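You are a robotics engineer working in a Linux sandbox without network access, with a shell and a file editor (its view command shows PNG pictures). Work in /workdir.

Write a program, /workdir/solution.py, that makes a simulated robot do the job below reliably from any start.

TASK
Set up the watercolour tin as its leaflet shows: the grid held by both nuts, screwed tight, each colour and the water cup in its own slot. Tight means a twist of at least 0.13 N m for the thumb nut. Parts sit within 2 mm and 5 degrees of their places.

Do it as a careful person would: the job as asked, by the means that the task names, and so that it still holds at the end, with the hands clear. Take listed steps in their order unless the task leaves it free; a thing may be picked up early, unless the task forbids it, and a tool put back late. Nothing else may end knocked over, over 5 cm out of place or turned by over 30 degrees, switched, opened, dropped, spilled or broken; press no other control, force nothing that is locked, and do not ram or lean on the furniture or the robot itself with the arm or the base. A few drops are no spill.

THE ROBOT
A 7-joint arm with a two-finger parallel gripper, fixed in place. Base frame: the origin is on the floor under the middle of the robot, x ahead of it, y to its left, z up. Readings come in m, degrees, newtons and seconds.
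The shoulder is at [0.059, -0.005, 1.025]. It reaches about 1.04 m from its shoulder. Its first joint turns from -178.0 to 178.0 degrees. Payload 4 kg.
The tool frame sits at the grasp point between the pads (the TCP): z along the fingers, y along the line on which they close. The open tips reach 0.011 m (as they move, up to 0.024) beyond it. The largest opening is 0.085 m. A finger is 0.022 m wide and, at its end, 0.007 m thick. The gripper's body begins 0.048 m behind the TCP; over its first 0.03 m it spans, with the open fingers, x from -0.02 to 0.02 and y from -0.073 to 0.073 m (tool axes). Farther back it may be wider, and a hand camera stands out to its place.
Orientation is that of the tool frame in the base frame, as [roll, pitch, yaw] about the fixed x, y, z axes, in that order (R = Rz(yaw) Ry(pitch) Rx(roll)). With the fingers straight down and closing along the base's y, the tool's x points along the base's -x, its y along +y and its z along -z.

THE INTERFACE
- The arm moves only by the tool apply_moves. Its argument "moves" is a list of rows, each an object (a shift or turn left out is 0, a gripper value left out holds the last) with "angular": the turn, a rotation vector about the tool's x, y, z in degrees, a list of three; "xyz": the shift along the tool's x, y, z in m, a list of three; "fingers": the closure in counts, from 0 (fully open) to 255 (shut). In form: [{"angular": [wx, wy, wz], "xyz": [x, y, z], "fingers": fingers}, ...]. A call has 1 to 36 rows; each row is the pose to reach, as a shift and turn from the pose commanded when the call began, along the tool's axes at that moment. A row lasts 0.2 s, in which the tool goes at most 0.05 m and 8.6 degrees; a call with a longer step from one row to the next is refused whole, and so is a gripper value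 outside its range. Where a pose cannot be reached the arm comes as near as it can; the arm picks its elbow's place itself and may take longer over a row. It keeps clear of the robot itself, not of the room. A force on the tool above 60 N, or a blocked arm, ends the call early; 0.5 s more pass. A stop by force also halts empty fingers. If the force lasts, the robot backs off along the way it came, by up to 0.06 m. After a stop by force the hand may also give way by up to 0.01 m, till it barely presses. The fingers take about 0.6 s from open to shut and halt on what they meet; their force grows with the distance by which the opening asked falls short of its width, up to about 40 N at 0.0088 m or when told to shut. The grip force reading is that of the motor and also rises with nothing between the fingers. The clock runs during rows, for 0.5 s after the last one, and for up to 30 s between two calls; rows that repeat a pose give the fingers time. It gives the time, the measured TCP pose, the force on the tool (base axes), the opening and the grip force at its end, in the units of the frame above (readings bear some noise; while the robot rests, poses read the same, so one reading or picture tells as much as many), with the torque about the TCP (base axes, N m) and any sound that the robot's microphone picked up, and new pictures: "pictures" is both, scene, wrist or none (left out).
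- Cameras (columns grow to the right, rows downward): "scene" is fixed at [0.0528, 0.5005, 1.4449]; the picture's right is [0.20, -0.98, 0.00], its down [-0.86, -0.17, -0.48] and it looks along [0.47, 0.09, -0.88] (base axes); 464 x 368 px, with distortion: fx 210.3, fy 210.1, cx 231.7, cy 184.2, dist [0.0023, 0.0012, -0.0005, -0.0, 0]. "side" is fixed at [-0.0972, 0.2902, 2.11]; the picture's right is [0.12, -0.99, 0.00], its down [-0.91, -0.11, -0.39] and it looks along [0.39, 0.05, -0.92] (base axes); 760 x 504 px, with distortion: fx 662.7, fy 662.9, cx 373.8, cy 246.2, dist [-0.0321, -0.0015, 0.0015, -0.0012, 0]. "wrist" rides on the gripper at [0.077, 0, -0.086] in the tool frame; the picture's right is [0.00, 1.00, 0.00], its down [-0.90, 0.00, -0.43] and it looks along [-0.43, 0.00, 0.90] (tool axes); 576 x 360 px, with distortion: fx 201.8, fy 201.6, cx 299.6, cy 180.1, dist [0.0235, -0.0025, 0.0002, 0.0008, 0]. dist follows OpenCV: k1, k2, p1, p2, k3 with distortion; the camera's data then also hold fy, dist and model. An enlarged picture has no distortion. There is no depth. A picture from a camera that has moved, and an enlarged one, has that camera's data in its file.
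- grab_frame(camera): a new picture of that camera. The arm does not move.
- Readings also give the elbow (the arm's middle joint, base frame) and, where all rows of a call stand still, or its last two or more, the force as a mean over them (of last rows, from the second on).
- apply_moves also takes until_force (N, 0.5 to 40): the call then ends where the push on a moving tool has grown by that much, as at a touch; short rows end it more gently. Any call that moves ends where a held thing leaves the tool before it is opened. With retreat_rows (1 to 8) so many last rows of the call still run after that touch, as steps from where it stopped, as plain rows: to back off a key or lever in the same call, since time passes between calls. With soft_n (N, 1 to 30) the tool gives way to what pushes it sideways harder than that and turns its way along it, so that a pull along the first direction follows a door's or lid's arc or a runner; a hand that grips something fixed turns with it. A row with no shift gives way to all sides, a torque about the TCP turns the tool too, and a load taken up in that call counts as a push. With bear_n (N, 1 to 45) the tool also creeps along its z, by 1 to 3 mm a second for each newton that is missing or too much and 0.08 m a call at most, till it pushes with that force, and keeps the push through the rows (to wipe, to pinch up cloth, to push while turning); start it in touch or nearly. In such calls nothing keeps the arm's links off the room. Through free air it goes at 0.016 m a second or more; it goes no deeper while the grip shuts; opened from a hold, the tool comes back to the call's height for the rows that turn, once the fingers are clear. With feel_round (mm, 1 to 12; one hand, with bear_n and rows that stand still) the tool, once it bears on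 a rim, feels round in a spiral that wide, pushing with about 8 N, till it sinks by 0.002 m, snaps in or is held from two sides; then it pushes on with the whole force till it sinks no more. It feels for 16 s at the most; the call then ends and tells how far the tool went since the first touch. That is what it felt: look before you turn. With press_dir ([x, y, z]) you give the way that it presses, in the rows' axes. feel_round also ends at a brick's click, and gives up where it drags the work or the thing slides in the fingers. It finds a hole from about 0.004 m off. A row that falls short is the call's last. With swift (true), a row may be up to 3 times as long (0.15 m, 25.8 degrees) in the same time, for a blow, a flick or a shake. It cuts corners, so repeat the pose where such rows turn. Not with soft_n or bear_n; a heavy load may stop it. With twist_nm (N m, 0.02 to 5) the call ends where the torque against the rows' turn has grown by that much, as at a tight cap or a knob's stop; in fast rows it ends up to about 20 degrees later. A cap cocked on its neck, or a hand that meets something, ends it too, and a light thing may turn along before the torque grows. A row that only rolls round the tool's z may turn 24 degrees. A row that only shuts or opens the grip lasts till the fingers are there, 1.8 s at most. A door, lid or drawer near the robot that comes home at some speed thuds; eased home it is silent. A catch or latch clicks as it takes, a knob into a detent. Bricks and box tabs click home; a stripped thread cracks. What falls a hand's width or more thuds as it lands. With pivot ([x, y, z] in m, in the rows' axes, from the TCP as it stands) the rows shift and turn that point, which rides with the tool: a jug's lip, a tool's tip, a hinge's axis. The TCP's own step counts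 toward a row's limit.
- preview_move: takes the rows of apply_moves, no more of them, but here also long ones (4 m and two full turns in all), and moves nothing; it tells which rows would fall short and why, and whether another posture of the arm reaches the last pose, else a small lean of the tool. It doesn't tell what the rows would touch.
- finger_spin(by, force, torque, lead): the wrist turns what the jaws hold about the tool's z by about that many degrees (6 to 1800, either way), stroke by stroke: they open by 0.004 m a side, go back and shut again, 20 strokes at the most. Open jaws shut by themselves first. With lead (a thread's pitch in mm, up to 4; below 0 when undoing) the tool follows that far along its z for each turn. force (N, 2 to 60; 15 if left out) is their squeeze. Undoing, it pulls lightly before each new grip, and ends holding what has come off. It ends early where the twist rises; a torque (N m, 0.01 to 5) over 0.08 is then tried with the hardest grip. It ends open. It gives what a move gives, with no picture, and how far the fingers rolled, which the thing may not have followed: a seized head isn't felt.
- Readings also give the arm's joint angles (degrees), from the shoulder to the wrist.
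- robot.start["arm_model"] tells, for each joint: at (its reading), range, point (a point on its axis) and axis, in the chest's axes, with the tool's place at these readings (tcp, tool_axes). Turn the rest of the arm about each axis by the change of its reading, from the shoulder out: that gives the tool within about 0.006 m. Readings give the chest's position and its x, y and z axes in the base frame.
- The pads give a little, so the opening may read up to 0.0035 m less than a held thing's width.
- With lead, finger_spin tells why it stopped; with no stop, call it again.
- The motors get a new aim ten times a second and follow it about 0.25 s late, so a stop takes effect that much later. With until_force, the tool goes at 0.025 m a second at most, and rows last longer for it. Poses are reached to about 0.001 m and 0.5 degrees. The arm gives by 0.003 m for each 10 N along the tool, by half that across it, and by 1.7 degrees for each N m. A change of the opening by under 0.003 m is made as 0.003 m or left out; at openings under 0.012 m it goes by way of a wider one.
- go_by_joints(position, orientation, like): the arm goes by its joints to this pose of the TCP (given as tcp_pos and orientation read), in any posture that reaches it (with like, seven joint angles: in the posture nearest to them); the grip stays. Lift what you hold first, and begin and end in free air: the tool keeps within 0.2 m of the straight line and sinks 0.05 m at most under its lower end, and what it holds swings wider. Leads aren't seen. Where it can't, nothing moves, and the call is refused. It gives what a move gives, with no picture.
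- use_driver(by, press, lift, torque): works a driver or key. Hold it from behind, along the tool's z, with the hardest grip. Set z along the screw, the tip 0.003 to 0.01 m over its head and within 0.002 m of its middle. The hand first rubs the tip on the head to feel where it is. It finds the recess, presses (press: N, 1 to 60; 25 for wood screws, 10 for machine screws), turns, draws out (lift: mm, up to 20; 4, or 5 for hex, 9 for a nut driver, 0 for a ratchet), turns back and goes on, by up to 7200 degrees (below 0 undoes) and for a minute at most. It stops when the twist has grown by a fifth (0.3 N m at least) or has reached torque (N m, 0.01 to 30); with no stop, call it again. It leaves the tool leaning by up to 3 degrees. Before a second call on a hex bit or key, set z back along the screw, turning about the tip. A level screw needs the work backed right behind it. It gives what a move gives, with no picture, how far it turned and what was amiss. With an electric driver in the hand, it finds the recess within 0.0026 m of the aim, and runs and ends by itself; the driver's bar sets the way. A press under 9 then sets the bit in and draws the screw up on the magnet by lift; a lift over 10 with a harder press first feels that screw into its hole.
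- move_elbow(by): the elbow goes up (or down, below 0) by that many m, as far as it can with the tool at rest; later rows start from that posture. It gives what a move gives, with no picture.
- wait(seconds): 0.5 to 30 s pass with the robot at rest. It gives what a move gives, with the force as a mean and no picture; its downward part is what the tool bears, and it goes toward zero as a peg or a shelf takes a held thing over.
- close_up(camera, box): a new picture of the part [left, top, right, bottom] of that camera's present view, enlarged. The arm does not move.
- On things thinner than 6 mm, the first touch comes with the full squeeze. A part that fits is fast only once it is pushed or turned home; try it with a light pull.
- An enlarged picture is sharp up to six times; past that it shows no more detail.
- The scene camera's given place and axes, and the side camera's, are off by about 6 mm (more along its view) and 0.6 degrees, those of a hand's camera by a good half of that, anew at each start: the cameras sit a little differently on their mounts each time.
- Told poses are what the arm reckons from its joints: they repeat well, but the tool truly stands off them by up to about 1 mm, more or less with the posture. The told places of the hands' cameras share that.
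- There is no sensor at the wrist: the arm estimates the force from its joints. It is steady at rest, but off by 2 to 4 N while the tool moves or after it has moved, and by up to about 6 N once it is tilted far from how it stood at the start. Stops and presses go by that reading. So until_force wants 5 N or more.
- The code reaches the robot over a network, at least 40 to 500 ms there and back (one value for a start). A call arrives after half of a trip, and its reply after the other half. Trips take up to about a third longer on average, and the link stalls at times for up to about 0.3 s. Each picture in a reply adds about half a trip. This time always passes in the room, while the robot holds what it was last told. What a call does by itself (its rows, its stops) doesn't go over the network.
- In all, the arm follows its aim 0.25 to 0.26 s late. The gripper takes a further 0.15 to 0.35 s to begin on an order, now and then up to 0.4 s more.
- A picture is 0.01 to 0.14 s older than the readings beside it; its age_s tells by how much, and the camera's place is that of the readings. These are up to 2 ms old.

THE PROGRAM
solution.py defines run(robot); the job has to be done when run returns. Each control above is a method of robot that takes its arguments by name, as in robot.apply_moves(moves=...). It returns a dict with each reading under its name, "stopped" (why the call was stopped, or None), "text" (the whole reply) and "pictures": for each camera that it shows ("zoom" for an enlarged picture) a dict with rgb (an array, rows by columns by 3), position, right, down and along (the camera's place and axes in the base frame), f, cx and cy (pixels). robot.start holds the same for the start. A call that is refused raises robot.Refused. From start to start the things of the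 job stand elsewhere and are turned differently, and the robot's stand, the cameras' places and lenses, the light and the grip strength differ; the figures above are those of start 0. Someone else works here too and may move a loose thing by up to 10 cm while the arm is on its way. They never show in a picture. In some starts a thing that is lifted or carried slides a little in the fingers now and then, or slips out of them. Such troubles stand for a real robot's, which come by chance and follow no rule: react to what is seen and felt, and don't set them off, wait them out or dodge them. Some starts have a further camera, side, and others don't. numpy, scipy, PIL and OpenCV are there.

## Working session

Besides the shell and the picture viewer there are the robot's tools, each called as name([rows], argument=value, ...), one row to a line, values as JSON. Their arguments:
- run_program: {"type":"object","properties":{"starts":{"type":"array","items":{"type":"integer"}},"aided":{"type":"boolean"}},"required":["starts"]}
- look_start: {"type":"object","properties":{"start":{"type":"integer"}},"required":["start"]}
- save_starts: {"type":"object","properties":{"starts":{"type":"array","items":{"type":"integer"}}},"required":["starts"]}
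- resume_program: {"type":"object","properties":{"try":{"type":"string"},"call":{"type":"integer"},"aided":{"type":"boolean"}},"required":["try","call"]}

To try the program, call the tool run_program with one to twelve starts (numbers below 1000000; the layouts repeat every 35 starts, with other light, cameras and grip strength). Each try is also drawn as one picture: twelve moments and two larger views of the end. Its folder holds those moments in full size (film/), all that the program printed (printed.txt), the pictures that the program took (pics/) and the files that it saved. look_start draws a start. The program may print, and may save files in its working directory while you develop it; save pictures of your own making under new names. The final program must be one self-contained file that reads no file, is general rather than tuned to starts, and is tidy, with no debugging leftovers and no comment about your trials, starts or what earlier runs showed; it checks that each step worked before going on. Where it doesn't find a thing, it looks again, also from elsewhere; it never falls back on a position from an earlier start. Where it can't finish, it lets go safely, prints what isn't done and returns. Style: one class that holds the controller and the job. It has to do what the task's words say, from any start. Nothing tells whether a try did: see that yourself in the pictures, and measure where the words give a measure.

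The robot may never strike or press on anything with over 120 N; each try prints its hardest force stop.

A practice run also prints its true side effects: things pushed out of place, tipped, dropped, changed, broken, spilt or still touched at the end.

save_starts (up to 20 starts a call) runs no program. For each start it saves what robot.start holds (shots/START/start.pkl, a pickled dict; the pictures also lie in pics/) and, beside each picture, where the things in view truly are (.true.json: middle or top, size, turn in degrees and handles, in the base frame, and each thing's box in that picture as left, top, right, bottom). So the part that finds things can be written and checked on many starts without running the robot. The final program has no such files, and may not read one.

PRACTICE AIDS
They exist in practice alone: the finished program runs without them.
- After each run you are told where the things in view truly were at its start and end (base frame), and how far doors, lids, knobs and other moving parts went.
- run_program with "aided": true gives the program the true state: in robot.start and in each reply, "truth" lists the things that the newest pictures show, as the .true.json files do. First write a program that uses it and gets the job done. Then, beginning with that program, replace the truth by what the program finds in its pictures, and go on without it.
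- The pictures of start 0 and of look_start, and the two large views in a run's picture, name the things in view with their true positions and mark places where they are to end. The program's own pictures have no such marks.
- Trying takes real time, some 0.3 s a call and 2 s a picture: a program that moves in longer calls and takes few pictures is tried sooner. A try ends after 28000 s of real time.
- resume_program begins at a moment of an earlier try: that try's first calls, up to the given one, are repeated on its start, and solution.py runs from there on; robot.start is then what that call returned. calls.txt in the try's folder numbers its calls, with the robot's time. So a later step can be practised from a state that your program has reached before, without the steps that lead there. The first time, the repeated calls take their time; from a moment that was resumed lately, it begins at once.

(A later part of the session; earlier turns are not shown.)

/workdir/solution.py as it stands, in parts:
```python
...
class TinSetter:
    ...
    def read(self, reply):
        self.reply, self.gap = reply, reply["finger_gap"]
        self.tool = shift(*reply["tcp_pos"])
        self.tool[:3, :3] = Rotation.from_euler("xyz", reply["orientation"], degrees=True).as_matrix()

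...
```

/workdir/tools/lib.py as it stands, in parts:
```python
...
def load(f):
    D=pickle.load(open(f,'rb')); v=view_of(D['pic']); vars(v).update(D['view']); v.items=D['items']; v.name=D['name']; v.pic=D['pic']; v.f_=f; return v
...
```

```bash
cd /workdir && sed -n 965,1345p solution.py
```

```text
DETOURS = ((0, 0), (0.015, 0), (0.04, 0), (0.04, 0.08), (0.06, -0.06), (0.1, 0.08), (0.1, 0.16), (0.2, 0.2))
NUT_TORQUE, NUT_PITCH, THREAD = 0.22, 1.0, STUD_TOP - FLOOR - PLATE
NUT_GRIP = pointing_down(90) @ shift(z=NUT.tip_depth - tip_reach(NUT.size[0]))


class Trouble(Exception):
    """A step did not work out."""


class TinSetter:
    def __init__(self, robot):
        self.robot = robot
        self.read(robot.start)
        joint = robot.start["arm_model"]["point"][1]
        self.shoulder = np.add(robot.start["chest position"], joint @ np.array(robot.start["chest axes"]))
        wide = view_of(robot.start["pictures"]["wrist"])
        self.lens = Rec(f=wide.f, centre=wide.centre, size=np.array(wide.rgb.shape[1::-1]),
                        pose=inverse(self.tool) @ wide.pose, calibrated=False)
        self.white = self.grounds = self.empty_grid = None
        self.bench = self.tin = self.grid = self.held = None
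        self.extents = {1: 0.475, -1: 0.475}
        self.boards, self.leaflet, self.parts, self.bad_poses = [], [], [], []
        self.sidesteps = itertools.cycle(((0, 0), (0.06, -0.04), (-0.06, 0.03)))
        self.placed, self.done, self.astray = set(), set(), False

    # ------------------------------------------------------------ arm, fingers and camera

    def read(self, reply):
        self.reply, self.gap = reply, reply["finger_gap"]
        self.tool = shift(*reply["tcp_pos"])
        self.tool[:3, :3] = Rotation.from_euler("xyz", reply["orientation"], degrees=True).as_matrix()

    def send(self, poses, gap=None, **options):
        """Run a row for each pose, in as few calls as fit. False if the arm was stopped on the way."""
        while poses:
            count = 36 if len(poses) <= 36 else 20
            steps = [inverse(self.tool) @ pose for pose in poses[:count]]
            count = next((k for k, s in enumerate(steps) if k and np.linalg.norm(rotation_vector(s)) > 160), count)
            fingers = {} if gap is None else {"fingers": int(np.clip(round((OPEN - gap) * 3000), 0, 255))}
            rows = [dict(xyz=s[:3, 3].tolist(), angular=rotation_vector(s).tolist(), **fingers) for s in steps[:count]]
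            self.read(self.robot.apply_moves(moves=rows, **options))
            poses = poses[count:]
            if self.held and self.gap < self.held.gap - 0.0025:
                name, self.held = self.held.model.name, None
                raise Trouble(f"the {name} slipped out of the fingers")
            if self.reply["stopped"] or "stopped in row" in self.reply["text"]:
                return False
        return True

    def follow(self, path, gap=None):
        """Go along a path through free air and come to rest at its end."""
        self.send(path + path[-1:] * 2, gap)
        self.astray = not close_to(self.tool, path[-1], 0.006, 3)
        if self.astray:
            self.bad_poses.append(path[-1])
            raise Trouble("the arm did not get to where it was sent")

    def move(self, goal, gap=None):
        self.follow(straight(self.tool, goal, self.shoulder, 0.02), gap)

    def feel(self, goal, force=6, step=0.002):
        """Go towards a pose gently, till something is touched. Gives the height that is left."""
        self.send(straight(self.tool, goal, self.shoulder, step), until_force=force)
        return self.tool[2, 3] - goal[2, 3]

    def set_gap(self, gap):
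        self.send([self.tool] * 3, gap)

    def lift(self, height):
        self.send([raised(self.tool, share * height) for share in (0.08, 0.25, 0.5, 0.8, 1)])

    def travel(self, goal, gap=None, step=0.035):
        """Go to a distant pose; by way of the working posture if the arm is stuck, twisted or splayed."""
        joints, elbow = self.reply["joint angles"], self.reply["elbow"] - self.shoulder
        splayed = (abs(unit(np.cross(Z, to_wrist(self.tool, self.shoulder))) @ elbow) > 0.16
                   or abs(joints[0] - heading(self.tool[:3, 3] - self.shoulder)) > 120)
        if self.astray or abs(joints[4]) > 90 or (splayed and not self.held):
            self.go_home()
        self.follow(self.route(goal, step), gap)

    def home(self, bearing, roll=0):
        """The tool's pose high up and close to the robot."""
        frame = placed(turn(Z, bearing), self.shoulder)
        return frame @ shift(0.39, 0, 0.08) @ turn(Y, -20) @ pointing_down(roll)

    def go_home(self):
        """Rise and take the working posture. An arm that is too folded to rise first reaches out a little."""
        bearing = heading(self.bench[:3, 3] - self.shoulder)
        for _ in range(3):
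            self.send(self.route(self.home(bearing, lean_and_roll(self.tool, self.shoulder)[1]), 0.035))
            if self.tool[2, 3] > self.tin[2, 3] + 0.25:
                return self.take_posture(bearing)
            way = unit(to_wrist(self.tool, self.shoulder) * (1, 1, 0)) + Z / 2
            self.send([shift(*length * way) @ self.tool for length in (0.02, 0.04, 0.06)])
        raise Trouble("the arm does not rise")

    def take_posture(self, bearing):
        """Go by the joints into the working posture: elbow up, wrist straight, camera outward."""
        tool = self.home(bearing)
        angles = Rotation.from_matrix(tool[:3, :3]).as_euler("xyz", degrees=True)
        self.read(self.robot.go_by_joints(position=tool[:3, 3].tolist(), orientation=angles.tolist(),
                                          like=[float(bearing), 10, 0, 85, 0, 65, 0]))

    def route(self, goal, step):
        """The first of several paths to a pose that stays in reach and keeps clear of everything known."""
        points, obstacles = hand_points(round(self.gap, 3)), self.obstacles()
        if self.held:
            points = np.vstack([points, surface_points(body_of(self.held.model, self.held.pose), 0.012)])

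        def room(poses):
            return min(clearance(points, poses, obstacles), *(slack(pose, self.shoulder) + 0.02 for pose in poses))

        routes, least = [], min(0.008, 0.8 * room([self.tool, goal]))
        for rise, pull in DETOURS:
            stops = [self.tool] + [self.drawn_in(p, rise, pull) for p in (self.tool, goal) if rise] + [goal]
            path = [p for a, b in zip(stops, stops[1:]) for p in straight(a, b, self.shoulder, step)]
            routes.append((room(path), path))
            if routes[-1][0] >= least:
                break
        return max(routes, key=lambda route: route[0])[1]

    def drawn_in(self, pose, rise, pull):
        outward = (pose[:3, 3] - self.shoulder) * (1, 1, 0)
        pull = min(max(np.linalg.norm(outward) - 0.36, 0), pull)
        return placed(pose, pose[:3, 3] + rise * Z - pull * unit(outward))

    def viewed(self, picture):
        view = view_of(picture)
        view.pose, view.white = self.tool @ self.lens.pose, self.white
        view.tool, view.gap, view.hand = self.tool, self.gap, gripper_blocks(self.gap, self.tool)
        return view

    def look(self, point, span):
        """An enlarged picture from the hand's camera, span metres high at a point."""
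        lens, local = self.lens, mapped(inverse(self.tool @ self.lens.pose), point)
        half = lens.size / 2 * np.clip(span * lens.f / local[2] / lens.size[1], 1 / 6, 0.95)
        middle = np.clip(pixels(lens, local), half, lens.size - half)
        box = np.r_[np.ceil(middle - half), np.floor(middle + half)].astype(int).tolist()
        return self.viewed(self.robot.close_up(camera="wrist", box=box)["pictures"]["zoom"])

    def overview(self):
        return self.viewed(self.robot.grab_frame(camera="wrist")["pictures"]["wrist"])

    def go_above(self, frame, point, yaw=90, pitch=15):
        """Put the camera at a point given in some axes, or as near as it reaches, with the fingers open."""
        tool = frame @ pointing_down(yaw, pitch)
        tool = placed(tool, mapped(frame, point) - tool[:3, :3] @ self.lens.pose[:3, 3])
        nearer = [self.drawn_in(tool, 0, pull) for pull in np.arange(0, 0.3, 0.02)]
        self.travel(next((pose for pose in nearer if in_reach(pose, self.shoulder)), tool), OPEN)

    def look_into_tin(self, x=0.0):
        self.go_above(self.tin, (x, 0, 0.24))
        return self.look(self.tin[:3, 3], 0.2)

    # ------------------------------------------------------------ what is in the way

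    def placed_parts(self, but=None, margin=0.0):
        return [body_of(PLACES[name].model, self.grid @ PLACES[name].pose, margin) for name in self.placed - {but}]

    def fixtures(self, ribs=True):
        """Table, boards, tin, grid and what is in it, as blocks."""
        solids = [block(self.tin @ shift(z=-0.1), (3, 3, 0.2)),
                  block(self.tin @ shift(z=FLOOR / 2), (0.28, 0.15, FLOOR))]
        for side in (1, -1):
            solids += [block(self.tin @ shift(side * 0.1385, 0, RIM / 2), (0.003, 0.15, RIM)),
                       block(self.tin @ shift(0, side * 0.0735, RIM / 2), (0.28, 0.003, RIM)),
                       block(self.tin @ shift(side * STUD_X, 0, STUD_TOP / 2), (0.006, 0.006, STUD_TOP))]
        if self.grid is not None and not (self.held and self.held.model is GRID):
            solids += [body_of(GRID, self.grid)] + (ribs_of(self.grid) if ribs else [])
        return solids + self.boards + self.placed_parts()

    def walls(self):
        """Unseen space to the left and right of the work counts as wall."""
        return [block(self.bench @ shift(side * (extent + 0.285)), (0.4, 2, 2))
                for side, extent in self.extents.items()]

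    def obstacles(self, target=None):
        """Everything but the target."""
        solids = self.fixtures(ribs=not (target and target.model is GRID)) + self.leaflet + self.walls()
        return solids + [body_of(p.model, p.pose) for p in self.parts if p is not target]

    def elbow_cost(self, tool, swing=35):
        """A penalty for tool poses at which the elbow could come near a wall."""
        return 3000 * max(0.08 - clearance(elbow_places(tool, self.shoulder, swing), [shift()], self.walls()), 0)

    def mishap_cost(self, tool):
        """A penalty for tool poses that the hand has failed to reach or to grip at."""
        return 70 * sum(close_to(tool, pose, 0.006, 12) for pose in self.bad_poses)

    def ground_at(self, point):
        """The height of whatever lies under a point; half-way up near an edge."""
        around, heights = point + 0.01 * spokes(8), np.full(8, self.tin[2, 3])
        for plate in self.boards + [body_of(GRID, self.grid)]:
            over = np.all(np.abs(mapped(plate.back, around))[:, :2] < plate.half[:2], axis=1)
            heights[over] = np.maximum(heights[over], plate.pose[2, 3] + plate.half[2])
        return heights.mean()

    # ------------------------------------------------------------ getting to know the table

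    def face_tin(self):
        """Bring the arm into its working posture above the tin, looking round for it if need be."""
        tins = [find_tin(view_of(picture), self.shoulder) for picture in self.robot.start["pictures"].values()]
        bearings = [heading(tin[:3, 3] - self.shoulder) for tin in tins if tin is not None]
        bearings += [heading(self.tool[:3, 3] - self.shoulder) + swing for swing in (0, 45, -45, 90, -90)]
        rise = self.shoulder[2] + 0.08 - self.tool[2, 3]
        self.send([self.drawn_in(self.tool, share * rise, share * 0.1) for share in np.linspace(0.125, 1, 8)], OPEN)
        for bearing in bearings:
            try:
                self.take_posture(bearing)
            except self.robot.Refused:
                continue
            view = self.overview()
            self.bench = self.tin = find_tin(view, self.shoulder)
            if self.tin is not None:
                floor = face_points((0.35, 0.17, 2 * FLOOR), 2, 1)
                self.white = np.median(face_colours(view, self.tin, floor, Z), axis=0)
                return
        raise Trouble("the tin is nowhere to be seen")

    def calibrate(self):
        """Find how the camera sits on the hand, from the tin seen from three sides and from the fingertips."""
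        views, tips = [], []
        for x, y, height, yaw, pitch in ((-0.08, -0.02, 0.2, 170, 0), (0.08, -0.02, 0.2, 10, 0),
                                         (0, 0.02, 0.22, 90, 30)):
            self.go_above(self.tin, (x, y, height), yaw, pitch)
            views.append(self.look(mapped(self.tin, (0.3 * x, 0, 0)), 1.15 * height))
        for gap in (OPEN, 0.035):
            self.set_gap(gap)
            tips.append(self.look(mapped(self.tool, (0, 0, tip_reach(gap) - 0.008)), 0.025 + gap / 2))
        values, score = calibration(views, tips, self.tin)
        if score < SURE:
            raise Trouble("the views of the tin do not agree")
        self.lens.pose, self.lens.calibrated = self.lens.pose @ nudged(np.eye(4), values[:6]), True
        self.bench = self.tin = nudged(self.tin, values[6:])

    def map_table(self):
        """Find tin, grid, boards and leaflet from high above."""
        for point in ((0, -0.05, 0.46), (-0.15, -0.08, 0.42), (0.15, -0.08, 0.42)):
            self.go_above(self.bench, point, pitch=18)
            view = self.overview()
            cover = view.hand + ([body_of(GRID, self.grid)] if "grid" in self.done else [])
            tin = refined(view, TIN, self.tin, (4, 3, 2), cover, ON_TABLE)
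            if agreement(view, TIN, tin, cover) < SURE:
                tin = find_tin(view, self.shoulder)
                if tin is None:
                    continue
                tin = placed(tin, ground_point(view, shown_at(view, tin[:3, 3]), self.tin[2, 3]))
                tin = refined(view, TIN, tin, (4, 3, 2), view.hand, ON_TABLE)
            grid = tin @ inverse(self.tin) @ self.grid if "grid" in self.done else find_grid(view, tin)
            self.tin, self.boards, self.leaflet = tin, find_boards(view, tin), find_leaflet(view, tin)
            if grid is not None:
                self.grid, self.grounds = facing(grid, self.shoulder), ground_colours(view, tin)
                return
        raise Trouble("the tin or the grid is nowhere to be seen")

    def lacks(self, models):
        """Whether some part of these kinds has not been seen well."""
        seen = [p.model for p in self.parts if p.score > SURE] + [PLACES[name].model for name in self.placed]
        return any(sum(m is model for m in seen) < sum(place.model is model for place in PLACES.values())
                   for model in models)

    def survey(self, name):
        """Find every loose thing anew: on the table and, if the one for this step may have fallen there, in the tin."""
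        self.map_table()
        self.parts = []
        for x, y in np.add(SURVEY, next(self.sidesteps)):
            if self.lacks(SMALL_PARTS):
                self.search_table(x, y)
        for x in (0, -0.08, 0.08):
            if name in PLACES and self.lacks([PLACES[name].model]):
                self.search_tin(x + next(self.sidesteps)[0] / 3, PLACES[name].model)
                self.parts = [p for p in self.parts if not self.is_in_tin(p) or self.is_confirmed(p)]

    def search_table(self, x, y):
        """Search a stretch of the table for what stands out from it."""
        self.go_above(self.bench, (x, np.clip(y, -0.13, 0.05), 0.38), pitch=15 + 100 * max(y - 0.05, 0))
        view = self.look(mapped(self.bench, (x, y + 0.03, 0)), 0.37)
        scale = view.f / (view.pose[2, 3] - self.tin[2, 3]) / 1000
        known = [body_of(TIN, self.tin, 0.004), body_of(GRID, self.grid, 0.008)]
        known += [block(side.pose, 2 * side.half - 0.012) for side in self.leaflet]
        mask = covered(view, known + [body_of(p.model, p.pose, 0.006) for p in self.parts if p.score > SURE])
        mask |= cv2.dilate(covered(view, view.hand).astype(np.uint8), np.ones((15, 15))) > 0
        odd = oddness(view, *self.grounds, scale, mask) * ~mask
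        places = [uv for uv in spots(odd, scale)[:16] if in_picture(view, uv, 15)]
        self.examine([ground_point(view, uv, self.tin[2, 3] + 0.016) for uv in places], SMALL_PARTS)

    def search_tin(self, x, model):
        """Search the tin, first where it differs most from how it looked with the grid just put in."""
        view = self.look_into_tin(x)
        scale = pixels_per_mm(view, self.tin[:3, 3])
        known = covered(view, self.placed_parts(margin=0.004) + ribs_of(self.grid, 0.004) + view.hand)
        odd = cv2.GaussianBlur(changes(view, self.grid, self.empty_grid, scale) * ~known, (0, 0), 7 * scale)
        points = mapped(self.tin, 0.018 * np.array(list(itertools.product(range(-7, 8), range(-3, 4), [1]))))
        self.examine(points[np.argsort(-sampled(odd, shown_at(view, points)[None])[0])[:30]], [model])

    def examine(self, points, models):
        """Have a close look at one point after another, till no part of these kinds is lacking."""
        for point in points:
            sure = [body_of(p.model, p.pose) for p in self.parts if p.score > SURE]
            if (self.lacks(models) and np.linalg.norm((point - self.shoulder)[:2]) < 1
                    and all(distance_to(solid, point) > 0.006 for solid in sure)):
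                view = self.look(point, 0.1)
                sighting = self.sight(view, point, self.ground_at(point), models)
                if LIKELY - 0.1 < sighting.score < SURE + 0.15:  # the point may have been off the part's middle
                    middle = sighting.pose[:3, 3]
                    sighting = max(sighting, self.sight(view, middle, self.ground_at(middle), models), key=score_of)
                self.record(sighting)

    def is_in_tin(self, part):
        return np.all(np.abs(mapped(inverse(self.tin), part.pose[:3, 3]))[:2] < TIN.size[:2] / 2)

    def is_confirmed(self, part):
        """Look at a part in the tin from both sides: it may be a mere pattern of slots, or one that is in place."""
        scores = []
        for side in (1, -1):
            self.go_above(placed(self.tin, part.pose[:3, 3]), (0.08 * side, 0, 0.17))
            scores.append(part.score if self.observe(part) else 0)
        part.score = max(scores)
        return part.score > SURE and all(distance_to(solid, part.pose[:3, 3]) > 0 for solid in self.placed_parts())

    def sight(self, view, point, ground, models, guess=None):
        """The part that shows near a point. Outside the tin, what it lies on tells how far away it is."""
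        sighting = recognise(view, point, ground, models, view.hand, guess)
        sighting.sureness = sureness(view, sighting.pose[:3, 3])
        if not self.is_in_tin(sighting):
            sighting.pose = rested(view, sighting, self.fixtures())
        return sighting

    def record(self, sighting):
        """Add a part to the loose ones, unless it is a nut on its stud, a slot or a poor second sight of a part."""
        middle = sighting.pose[:3, 3]
        for name, place in PLACES.items():
            offset = np.linalg.norm((mapped(self.grid, place.pose[:3, 3]) - middle)[:2])
            if place.model is sighting.model is NUT and offset < 0.0025 and sighting.score > SURE:
                self.placed.add(name)
            if offset < 0.005 and (name in self.placed or sighting.pose[2, 2] < -0.9):
                return
        rivals = [p for p in self.parts if np.linalg.norm((p.pose[:3, 3] - middle)[:2]) < 0.017]
        if sighting.score > max([LIKELY] + [p.score for p in rivals]):
            self.parts = [p for p in self.parts if all(p is not rival for rival in rivals)] + [sighting]
            across = mapped(inverse(self.bench), middle)[0]
            self.extents = {side: max(extent, side * across) for side, extent in self.extents.items()}

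    def choose(self, name):
        """The loose part for a place, first one that lies in the tin. The surest pans share out the colours."""
        found = sorted((p for p in self.parts if p.model is PLACES[name].model),
                       key=lambda p: np.linalg.norm((p.pose - self.tool)[:3, 3]) - 2 * p.score - self.is_in_tin(p))
        if name in PAINTS and found:
            names = [n for n in PAINTS if n not in self.placed]
            costs = [[paint_mismatch(p.paint, n) - 10 * p.score for n in names] for p in found]
            found = [found[row] for row, column in zip(*linear_sum_assignment(costs)) if names[column] == name]
            found = [p for p in found if may_be(p.paint, name)]
        if not found:
            raise Trouble(f"the {name} is nowhere to be seen")
        return found[0]

    # ------------------------------------------------------------ taking and setting down

    def best_grip(self, part, stay=10):
        """The cheapest grip in reach and clear of all else, or None. Those right below the hand cost stay less."""
        obstacles, best = self.obstacles(part), None
        grips = [g for g in (rib_grips(part.pose) if part.model is GRID else grips_for(part))
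                 if in_reach(g.tool, self.shoulder) and in_reach(g.tool @ shift(z=-STAND_OFF), self.shoulder)]
        for grip in grips:
            grip.cost += 0.03 * np.linalg.norm(rotation_vector(inverse(self.tool) @ grip.tool))
            grip.cost += 0.2 * max(abs(lean_and_roll(grip.tool, self.shoulder)[1]) - 110, 0)
            grip.cost += self.mishap_cost(grip.tool) + self.mishap_cost(grip.tool @ shift(z=-STAND_OFF))
            grip.cost -= stay * self.is_poised_for(grip)
        for grip in sorted(grips, key=lambda g: g.cost):
            if best and grip.cost > best.cost:
                break
            grip.cost += 0 if grip.final else self.elbow_cost(grip.tool)
            across = 2 * np.abs(mapped(inverse(grip.tool) @ part.pose, corners(part.model))[:, 1]).max()
            grip.across = grip.width if part.model is GRID else across
            path = [grip.tool @ shift(z=-back) for back in (0, 0.012, 0.03, STAND_OFF)]
            closed = clearance(hand_points(grip.width), path[:1], obstacles)
            for spare in (0.014, 0.008, 0.005) if closed > 0.001 else ():
                opening = round(grip.across + spare, 3)
                room = min(clearance(hand_points(opening), path, obstacles), closed)
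                cost = grip.cost + 6000 * max(0.003 - room, 0) + 0.4 / spare - 0.4 / 0.014
                if room > 0.001 and (best is None or cost < best.cost):
```

```bash
cd /workdir && sed -n 1345,1732p solution.py
```

```text
                if room > 0.001 and (best is None or cost < best.cost):
                    best = Rec(**{**vars(grip), "cost": cost, "opening": opening})
        return best

    def is_poised_for(self, grip):
        return close_to(grip.tool, self.tool @ shift(z=STAND_OFF), 0.012, 16)

    def next_pick(self, name, stay=10):
        """The part to pick up next and its grip: the one for this place, or a neighbour that is in its way."""
        wanted = self.choose(name)
        for part in sorted(self.parts, key=lambda p: np.linalg.norm(p.pose[:3, 3] - wanted.pose[:3, 3])):
            grip = self.best_grip(part, stay) if close_to(part.pose, wanted.pose, 0.08, 180) else None
            if grip:
                grip.final &= part is wanted
                return part, grip
        raise Trouble(f"there is no way to grip the {name}")

    def pinch(self, part, grip, squeeze):
        """Go down on a part from the stand-off, close the fingers on it and lift it."""
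        self.move(grip.tool @ shift(z=-0.03), grip.opening)
        if self.feel(grip.tool, 8, 0.004) > 0.002:
            self.bad_poses.append(grip.tool)
            self.let_go(0)
            raise Trouble(f"the fingers met something above the {part.model.name}")
        self.set_gap(grip.width - squeeze)
        if not grip.width - 0.003 < self.gap < grip.across + 0.002:
            self.bad_poses.append(grip.tool)
            self.let_go(max(grip.opening - self.gap, 0.004))
            raise Trouble(f"the fingers missed the {part.model.name}")
        hold = inverse(self.tool) @ part.pose
        hold = squared(part.model, hold) if grip.final or self.gap < grip.width + 0.0015 else hold
        self.held = Rec(model=part.model, pose=hold, gap=min(self.gap, grip.width))
        self.parts = [p for p in self.parts if p is not part]
        self.lift(CARRY)

    def let_go(self, spare, back=STAND_OFF):
        """Open the fingers a little and draw them back."""
        self.held = None
        if spare:
            self.set_gap(self.gap + spare)
        self.send([self.tool @ shift(z=-share * back) for share in (0.1, 0.35, 0.7, 1, 1)])

    def observe(self, part):
        """Bring a part's pose and colour up to date from where the hand is. False if it doesn't show."""
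        view = self.look(part.pose[:3, 3], 0.08)
        ground = max(lowest(part.model, part.pose), self.tin[2, 3])
        sighting = self.sight(view, part.pose[:3, 3], ground, (part.model,), part.pose)
        if self.is_in_tin(sighting):
            triangulate(sighting, part)
        if sighting.score < LIKELY:
            return False
        part.pose, part.score, part.sureness = sighting.pose, sighting.score, sighting.sureness
        if part.model is PAN and sighting.paint.trust >= part.paint.trust:
            part.paint = sighting.paint
        return True

    def take(self, name):
        """Get a part into the hand, upright and square. One that lies badly is set down on a board first."""
        looks = 0
        for _ in range(20):
            part, planned = self.next_pick(name)
            self.travel(planned.tool @ shift(z=-STAND_OFF), planned.opening)
            if not self.observe(part):
                raise Trouble(f"the {part.model.name} is not where it was")
            looks += 1
            same, grip = self.next_pick(name, 10 * looks ** 2)
            if same is part and self.is_poised_for(grip):
                self.pinch(part, grip, 0.006)
                if grip.final:
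                    return
                part.pose, looks = self.set_down(), 0
                self.parts.append(part)
        raise Trouble(f"the {name} could not be taken upright")

    def parking_poses(self):
        """Tool poses that stand the held part on a board, as nearly upright as the hand can turn it; best first."""
        model, hold, options = self.held.model, self.held.pose, []
        pitch, points = release_pitch(hold)[0], hand_points(round(self.gap + 0.012, 3))
        obstacles, others = self.obstacles(), [body_of(p.model, p.pose) for p in self.parts]
        others += [body_of(TIN, self.tin), body_of(GRID, self.grid)]
        for board, x, y in itertools.product(self.boards, (-0.6, -0.2, 0.2, 0.6), (-0.55, 0, 0.55)):
            spot = mapped(board.pose, board.half * (x, y, 1))
            cost = 1000 * max(0.06 - min(distance_to(solid, spot) for solid in others), 0)
            cost += 400 * max(abs(np.linalg.norm((spot - self.shoulder)[:2]) - 0.53) - 0.1, 0)
            cost += 20 * np.linalg.norm(spot - self.tool[:3, 3])
            for roll in (0, 45, -45, 90, -90):
                tool = pointing_down(heading(spot - self.shoulder) + roll, pitch)
                bottom = min(lowest(model, tool @ hold), mapped(tool, points)[:, 2].min() - 0.001)
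                tool = placed(tool, spot - mapped(tool, hold[:3, 3]) * (1, 1, 0) - bottom * Z)
                if all(in_reach(t, self.shoulder) for t in (tool, raised(tool, 0.05), tool @ shift(z=-0.03))):
                    risk = self.elbow_cost(tool, 60) + self.mishap_cost(raised(tool, 0.035))
                    options.append((cost + 0.02 * abs(roll) + risk, tool))
        return (tool for _, tool in sorted(options, key=lambda option: option[0])
                if clearance(points, [raised(tool, 0.002), tool @ shift(z=-STAND_OFF)], obstacles) > 0.001)

    def parking_pose(self):
        """The best parking pose from which the part can be taken up again in a way that brings it nearer upright."""
        model, hold = self.held.model, self.held.pose
        tools = list(itertools.islice(self.parking_poses(), 40))
        if not tools:
            raise Trouble("there is no free place to set a part down")
        for tool in tools:
            grip = self.best_grip(Rec(model=model, pose=settled(model, tool @ hold, self.tin[2, 3] + BOARD)), 0)
            if grip and grip.cost < 100 * release_pitch(hold)[1] + 50:
                return tool
        return tools[0]

    def set_down(self):
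        """Put the held thing down, the grid where it came from and a part on a board. Gives its pose."""
        model, hold = self.held.model, self.held.pose
        tool = self.grid @ inverse(hold) if model is GRID else self.parking_pose()
        self.travel(raised(tool, 0.035))
        self.feel(raised(tool, 0.006), 8, 0.005)
        self.feel(raised(tool, -0.001))
        pose = self.tool @ hold
        self.let_go(0.012)
        if self.reply["joint angles"][5] < 10:  # the wrist is past its dead point and could flip on the way back
            self.go_home()
        return pose if model is GRID else settled(model, pose, self.ground_at(pose[:3, 3]))

    def measure_hold(self, view):
        """Find how the held thing sits between the pads, where it may have slid or swung. Gives its block."""
        model, pads, fits = self.held.model, self.tool @ shift(z=tip_reach(self.gap) - 0.005), []
        reaches, spread = ((4, 3, 2, 1, 0.7), FREE) if model is GRID else ((2, 1.5, 1, 0.7, 0.5), (2, 2, 2, 3, 4, 3))
        for x, z, swing in itertools.product((0, 0.004, -0.004), (0, 0.004, -0.004), (0, 10, -10)):
            guess = pads @ shift(x, 0, z) @ turn(Y, swing) @ inverse(pads) @ self.tool @ self.held.pose
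            pose = refined(view, model, guess, reaches, view.hand, spread)
            fits.append((agreement(view, model, pose, view.hand) + 0.03 * (x == z == swing == 0), pose))
        score, pose = max(fits, key=lambda fit: fit[0])
        if score < LIKELY:
            raise Trouble(f"the {model.name} does not sit in the fingers as it should")
        self.held.pose = inverse(self.tool) @ pose
        return body_of(model, pose, 0.001)

    # ------------------------------------------------------------ the grid

    def take_grid(self):
        part = Rec(model=GRID, pose=self.grid)
        for _ in range(3):
            planned = self.best_grip(part)
            if planned is None:
                break
            self.travel(planned.tool @ shift(z=-STAND_OFF), planned.opening)
            view = self.look(mapped(planned.tool, (0.02, 0, 0.03)), 0.15)
            self.grid = part.pose = refined(view, GRID, self.grid, (6, 4, 3, 2, 1, 1), view.hand, (8, 8, 8, 4, 4, 8))
            if agreement(view, GRID, self.grid, view.hand) < SURE:
                raise Trouble("the grid is not where it was")
            grip = self.best_grip(part)
            if grip and self.is_poised_for(grip):
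                return self.pinch(part, grip, 0.01)
        raise Trouble("there is no way to grip the grid")

    def grid_tool(self, height):
        """The tool pose that holds the grid over the studs, at a height above the tin's floor."""
        poses = [self.tin @ shift(z=FLOOR + height) @ turn(Z, half) @ inverse(self.held.pose) for half in (0, 180)]
        return min(poses, key=lambda pose: angle_between(pose[:3, 0], self.tool[:3, 0]))

    def aim_grid(self, height):
        """Hold the grid above the studs and measure both it and the tin."""
        self.move(self.grid_tool(height))
        view = self.look(mapped(self.tool, (0.04, 0, 0.035)), 0.15)
        cover = view.hand + [self.measure_hold(view)]
        tin = refined(view, TIN, self.tin, (3, 2, 1.5, 1, 0.7), cover, (2, 2, 1, 0.01, 0.01, 1))
        if agreement(view, TIN, tin, cover) < LIKELY:
            raise Trouble("the tin is not where it was")
        self.tin = tin

    def fit_grid(self):
        self.take_grid()
        self.travel(self.grid_tool(0.045), step=0.025)
        self.aim_grid(0.03)
        for offset in NUDGES:
            self.aim_grid(STUD_TOP)
            goal = self.tin @ shift(*offset) @ inverse(self.tin) @ self.grid_tool(0)
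            self.feel(raised(goal, STUD_TOP - FLOOR + 0.002))
            left = self.feel(raised(goal, -0.003))
            if left < 0.006:
                break
        else:
            raise Trouble("the grid does not go onto the studs")
        self.let_go(0.012)
        self.grid = self.tin @ shift(z=FLOOR)
        view = self.look_into_tin()
        grid = refined(view, GRID, self.grid, (4, 3, 2, 1, 1), view.hand)
        tin = refined(view, TIN, self.tin, (3, 2, 1.5, 1, 0.7), view.hand + [body_of(GRID, grid)], LEVEL)
        if agreement(view, GRID, grid, view.hand) < SURE or not close_to(grid, tin @ shift(z=FLOOR), 0.004, 1.2):
            raise Trouble("the grid does not lie flat on the studs")
        self.follow_grid(view, view.hand)
        self.empty_grid, view.frame = view, self.grid

    def follow_grid(self, view, cover):
        """Bring the pose of the seated grid, and of the tin with it, up to date."""
        cover = cover + self.placed_parts(margin=0.001)
        grid = refined(view, GRID, self.grid, (4, 3, 2, 1.5, 1, 0.7, 0.5), cover, (2, 2, 1, 0.01, 0.01, 1))
        if agreement(view, GRID, grid, cover) < LIKELY:
            raise Trouble("the tin is not where it was")
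        self.grid, self.tin = grid, raised(grid, self.tin[2, 3] - grid[2, 3])

    # ------------------------------------------------------------ nuts, pans and cup

    def seating_tool(self, name):
        """The tool pose that has the held part in its place."""
        place, hold = self.grid @ PLACES[name].pose, self.held.pose
        tool = self.grid @ pointing_down(0 if self.held.model is CUP else 90)
        if self.held.model is not NUT:
            tool = min((place @ turn(Z, half) @ inverse(hold) for half in (0, 180)),
                       key=lambda pose: angle_between(pose[:3, 0], tool[:3, 0]))
        return placed(tool, place[:3, 3] - tool[:3, :3] @ hold[:3, 3])

    def aim(self, name, height):
        """Hold the part above its place and measure both. Gives the tool pose that seats it."""
        for _ in range(3):
            goal = self.seating_tool(name)
            self.move(raised(goal, height))
            view = self.look(mapped(self.tool, self.held.pose[:3, 3]) - 0.012 * Z, 0.08)
            self.follow_grid(view, view.hand + [self.measure_hold(view)])
            offset, tilt = (0.0025, 4) if self.held.model is NUT else (0.008, 8)
            if abs(self.held.pose[0, 3]) > offset or angle_between(self.held.pose[:3, 2], -Z) > tilt:
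                raise Trouble(f"the {name} sits askew in the fingers")
            if close_to(goal, self.seating_tool(name), 0.004, 3):
                break
        return self.seating_tool(name)

    def offset_from_place(self, name, view):
        """Where a part shows at or above its place, in that place's axes; None if it doesn't."""
        model, place = PLACES[name].model, self.grid @ PLACES[name].pose
        cover = view.hand + [body_of(GRID, self.grid)] + self.placed_parts(but=name)
        poses = [refined(view, model, raised(place, rise), (2, 1.5, 1, 0.7, 0.5), cover, (2, 2, 3, 4, 4, 4))
                 for rise in (0, 0.003, 0.006)]
        best = max((judged(view, model, pose, cover) for pose in poses), key=score_of)
        return inverse(place) @ best.pose if best.score > LIKELY else None

    def is_seated(self, name):
        offset = self.offset_from_place(name, self.look(mapped(self.grid, PLACES[name].pose[:3, 3]), 0.07))
        return (offset is not None and np.hypot(*offset[:2, 3]) < 0.003 and offset[2, 3] < 0.0048
                and angle_between(offset[:3, 2], Z) < 6)

    def fit_part(self, name):
        """Lower a pan or the cup into its slot."""
        self.take(name)
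        self.travel(raised(self.seating_tool(name), CARRY))
        for offset in NUDGES:
            goal = self.aim(name, 0.026)
            goal = self.grid @ shift(*offset) @ inverse(self.grid) @ goal
            self.move(raised(goal, PLATE + 0.004))
            left = self.feel(raised(goal, 0.0015))
            if left < 0.002:
                break
        else:
            raise Trouble(f"the {name} does not go into its slot")
        self.let_go(0.005)
        if not self.is_seated(name):
            raise Trouble(f"the {name} does not sit in its slot")
        self.placed.add(name)

    def spin(self, degrees):
        """Turn the nut between the fingers, then lift the hand and unwind the wrist. Gives why the turn ended."""
        wrist = self.reply["joint angles"][-1]
        self.held = None
        self.read(self.robot.finger_spin(by=degrees, force=15, torque=NUT_TORQUE, lead=NUT_PITCH))
        stop = self.reply["stopped"] or ""
        self.let_go(0, 0.025)
        winding = wrist - self.reply["joint angles"][-1]
        rolls = np.linspace(0, winding, int(abs(winding) / 8) + 2)[1:]
        self.follow([placed(turn(Z, roll) @ self.tool, self.tool[:3, 3]) for roll in rolls], 0.034)
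        return stop

    def look_at_nut(self, name):
        """Poise the open fingers over a nut on its stud. Gives its pose, and whether it is down on the grid."""
        place = PLACES[name].pose
        self.travel(raised(self.grid @ place @ NUT_GRIP, 0.025), 0.034)
        view = self.look(mapped(self.grid, place[:3, 3]), 0.08)
        self.follow_grid(view, view.hand + [body_of(NUT, raised(self.grid @ place, 0.006))])
        offset = self.offset_from_place(name, view)
        if offset is None or np.hypot(*offset[:2, 3]) > 0.004:
            self.placed.remove(name)
            raise Trouble(f"the {name} is not on its stud")
        return self.grid @ place @ shift(*offset[:2, 3], max(offset[2, 3], 0)), offset[2, 3] < 0.0025

    def start_nut(self, name):
        """Stand a nut on its stud and, if the thread bears it, give it its first turns."""
        self.take(name)
        self.travel(raised(self.seating_tool(name), CARRY))
        goal = self.aim(name, 0.024)
        self.move(raised(goal, THREAD + 0.003))
        if self.feel(goal) > THREAD + 0.0005:
            self.send([self.tool] * 3, bear_n=8, feel_round=2)
        self.placed.add(name)
        if self.tool[2, 3] - goal[2, 3] > THREAD / 2:
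            self.spin(720)
        else:
            self.let_go(0.012, 0.025)

    def run_down(self, name):
        """Turn a nut till it is seen on the grid and has twice taken the full twist. False if it turns idly there."""
        tight, idle = [], 0
        for _ in range(10):
            pose, down = self.look_at_nut(name)
            if down and sum(tight) >= 2 and tight[-1]:
                return True
            if down and idle == 2:
                self.placed.remove(name)
                self.parts.append(Rec(model=NUT, pose=pose @ turn(X, 180), score=1.0, sureness=1e6 * np.eye(3)))
                return False
            self.move(raised(pose @ NUT_GRIP, 0.012))
            if self.feel(pose @ NUT_GRIP, 8, 0.003) > 0.002:
                self.let_go(0)
                raise Trouble(f"the fingers met something above the {name}")
            stop = self.spin(360 if any(tight) else 1800)
            tight.append("rose to the torque" in stop)
            idle = idle + 1 if down and not stop and not any(tight) else 0
        raise Trouble(f"the {name} does not get tight")

    def fit_nut(self, name):
        """Screw a nut tight. One that turns idly at the foot of its stud is upside down, and is turned over."""
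        for _ in range(3):
            if name not in self.placed:
                self.start_nut(name)
            if self.run_down(name):
                return
        raise Trouble(f"the {name} does not take the thread")

    # ------------------------------------------------------------ the whole job

    def steps_left(self):
        return [name for name in ("grid", *PLACES) if name not in self.done]

    def take_stock(self, name):
        """Empty the hand and find everything anew."""
        if self.held:
            self.lift(0.03)
            self.set_down()
        if not self.lens.calibrated:
            self.face_tin()
            self.calibrate()
        self.survey(name)

    def inspect(self):
        """Look over the finished tin from above; a part that does not sit right is to be done again."""
        view = self.look_into_tin()
        self.follow_grid(view, view.hand)
        self.go_above(self.tin, 0.19 * Z)
        amiss = [name for name in PLACES if not self.is_seated(name)]
        self.done -= set(amiss)
        self.placed -= {name for name in amiss if PLACES[name].model is not NUT}
        if amiss:
            raise Trouble("not seated: " + ", ".join(amiss))

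    def work(self):
        """Do the leaflet's steps in their order; after a mishap, take stock and go on."""
        failures, unsure = collections.Counter(), True
        while self.steps_left() and failures[self.steps_left()[0]] < TRIES:
            name = self.steps_left()[0]
            try:
                if unsure:
                    self.take_stock(name)
                    unsure = False
                if name == "grid":
                    self.fit_grid()
                elif PLACES[name].model is NUT:
                    self.fit_nut(name)
                else:
                    self.fit_part(name)
                self.done.add(name)
                if not self.steps_left():
                    self.inspect()
            except (Trouble, self.robot.Refused) as trouble:
                print(f"Setback at the {name}: {trouble}.")
                failures[name], unsure = failures[name] + 1, True
        if self.steps_left():
            self.give_up()
        else:
            print("The tin is set up.")

    def give_up(self):
        """Lower what is held till it touches, let go and lift the hand clear."""
        print("Not done:", ", ".join(self.steps_left()))
        try:
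            if self.held:
                self.feel(raised(self.tool, self.tin[2, 3] - mapped(self.tool, self.held.pose[:3, 3])[2]))
                self.let_go(0.012)
            self.lift(0.08)
        except (Trouble, self.robot.Refused) as trouble:
            print(f"The hand may not be clear: {trouble}.")


def run(robot):
    TinSetter(robot).work()
```

```bash
cd /workdir && sed -n 209,218p solution.py; python3 - <<'EOF'
import json,glob,cv2,numpy as np
for s in (0,7):
    for f in sorted(glob.glob(f'shots/{s}/pics/*.true.json')):
        d=json.load(open(f))
        print(f,[t for t in d['things'] if 'leaflet' in t['name']], [k for k in d if k not in('things','time_s')])
print(sum(1 for s in range(35) if glob.glob(f'shots/{s}/pics/000_side.png')))
print(open('shots/0/pics/000_side.json').read()[:500])
EOF
```

```text
def leaflet_model():
    """The printed face of the tent card and its two sides; origin in the middle of the face's foot."""
    face = rectangle_edges(0.14 * Y, (0.42, 0.28), (40, 30), tone=1)
    lean = turn(X, 70)
    face[:, :9] = np.hstack([mapped(lean, face[:, k:k + 3]) for k in (0, 3, 6)])
    front = lean @ shift(0, 0.14, -0.02)
    return Rec(name="leaflet", edges=face, solids=[], sides=(front, shift(y=0.193) @ turn(Z, 180) @ front))

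shots/0/pics/000_scene.true.json [] []
shots/0/pics/000_side.true.json [] []
shots/0/pics/000_wrist.true.json [] []
shots/7/pics/000_scene.true.json [] []
shots/7/pics/000_side.true.json [] []
shots/7/pics/000_wrist.true.json [] []
35
{"position": [-0.0972, 0.2902, 2.11], "right": [0.1227, -0.9924, 0.0], "down": [-0.9133, -0.1129, -0.3913], "along": [0.3884, 0.048, -0.9202], "f": 662.7, "cx": 373.8, "cy": 246.2, "fy": 662.9, "dist": [-0.0321, -0.0015, 0.0015, -0.0012, 0], "model": "radial", "age_s": 0.063}
```

```bash
cd /workdir && ls runs/033_start2128/pics | head -24 | tr '\n' ' '; python3 - <<'EOF'
import json,glob,cv2,numpy as np
tiles=[]
for s in range(35):
    d=json.load(open(f'shots/{s}/pics/000_side.true.json'))
    tins=[t for f in glob.glob(f'shots/{s}/pics/*.true.json') for t in json.load(open(f))['things'] if t['name']=='studio paint tin']
    if not tins: print('no tin',s); continue
    tin=np.array(tins[0]['centre'])
    best=None
    for cam in ('scene',):
        c=json.load(open(f'shots/{s}/pics/000_{cam}.json')); im=cv2.imread(f'shots/{s}/pics/000_{cam}.png')
        a=np.radians(-45); ex=np.array([np.cos(a),np.sin(a),0]); ey=np.array([-np.sin(a),np.cos(a),0])
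        mid=tin+0.2*ey; mid[2]=0.873
        up=np.cos(np.radians(70))*ey+np.sin(np.radians(70))*np.array([0,0,1])
        u,v=np.meshgrid(np.linspace(-.26,.26,260),np.linspace(.17,-.17,170))
        P=mid+u[...,None]*ex+v[...,None]*up-np.array(c['position'])
        x=P@c['right']/(P@c['along'])*c['f']+c['cx']; y=P@c['down']/(P@c['along'])*c['f']+c['cy']
        t=cv2.remap(im,x.astype('f4'),y.astype('f4'),cv2.INTER_CUBIC)
    cv2.putText(t,str(s),(2,14),0,0.5,(0,0,255),1); tiles.append(t)
while len(tiles)%6: tiles.append(np.zeros_like(tiles[0]))
cv2.imwrite('view/m1.png',np.vstack([np.hstack(tiles[i:i+6]) for i in range(0,len(tiles),6)]))
EOF
```

```text
000_scene.json 000_scene.png 000_side.json 000_side.png 000_wrist.json 000_wrist.png 004_wrist.json 004_wrist.png 006_zoom.json 006_zoom.png 010_zoom.json 010_zoom.png 012_zoom.json 012_zoom.png 015_zoom.json 015_zoom.png 017_zoom.json 017_zoom.png 020_wrist.json 020_wrist.png 023_zoom.json 023_zoom.png 024_zoom.json 024_zoom.png 
```

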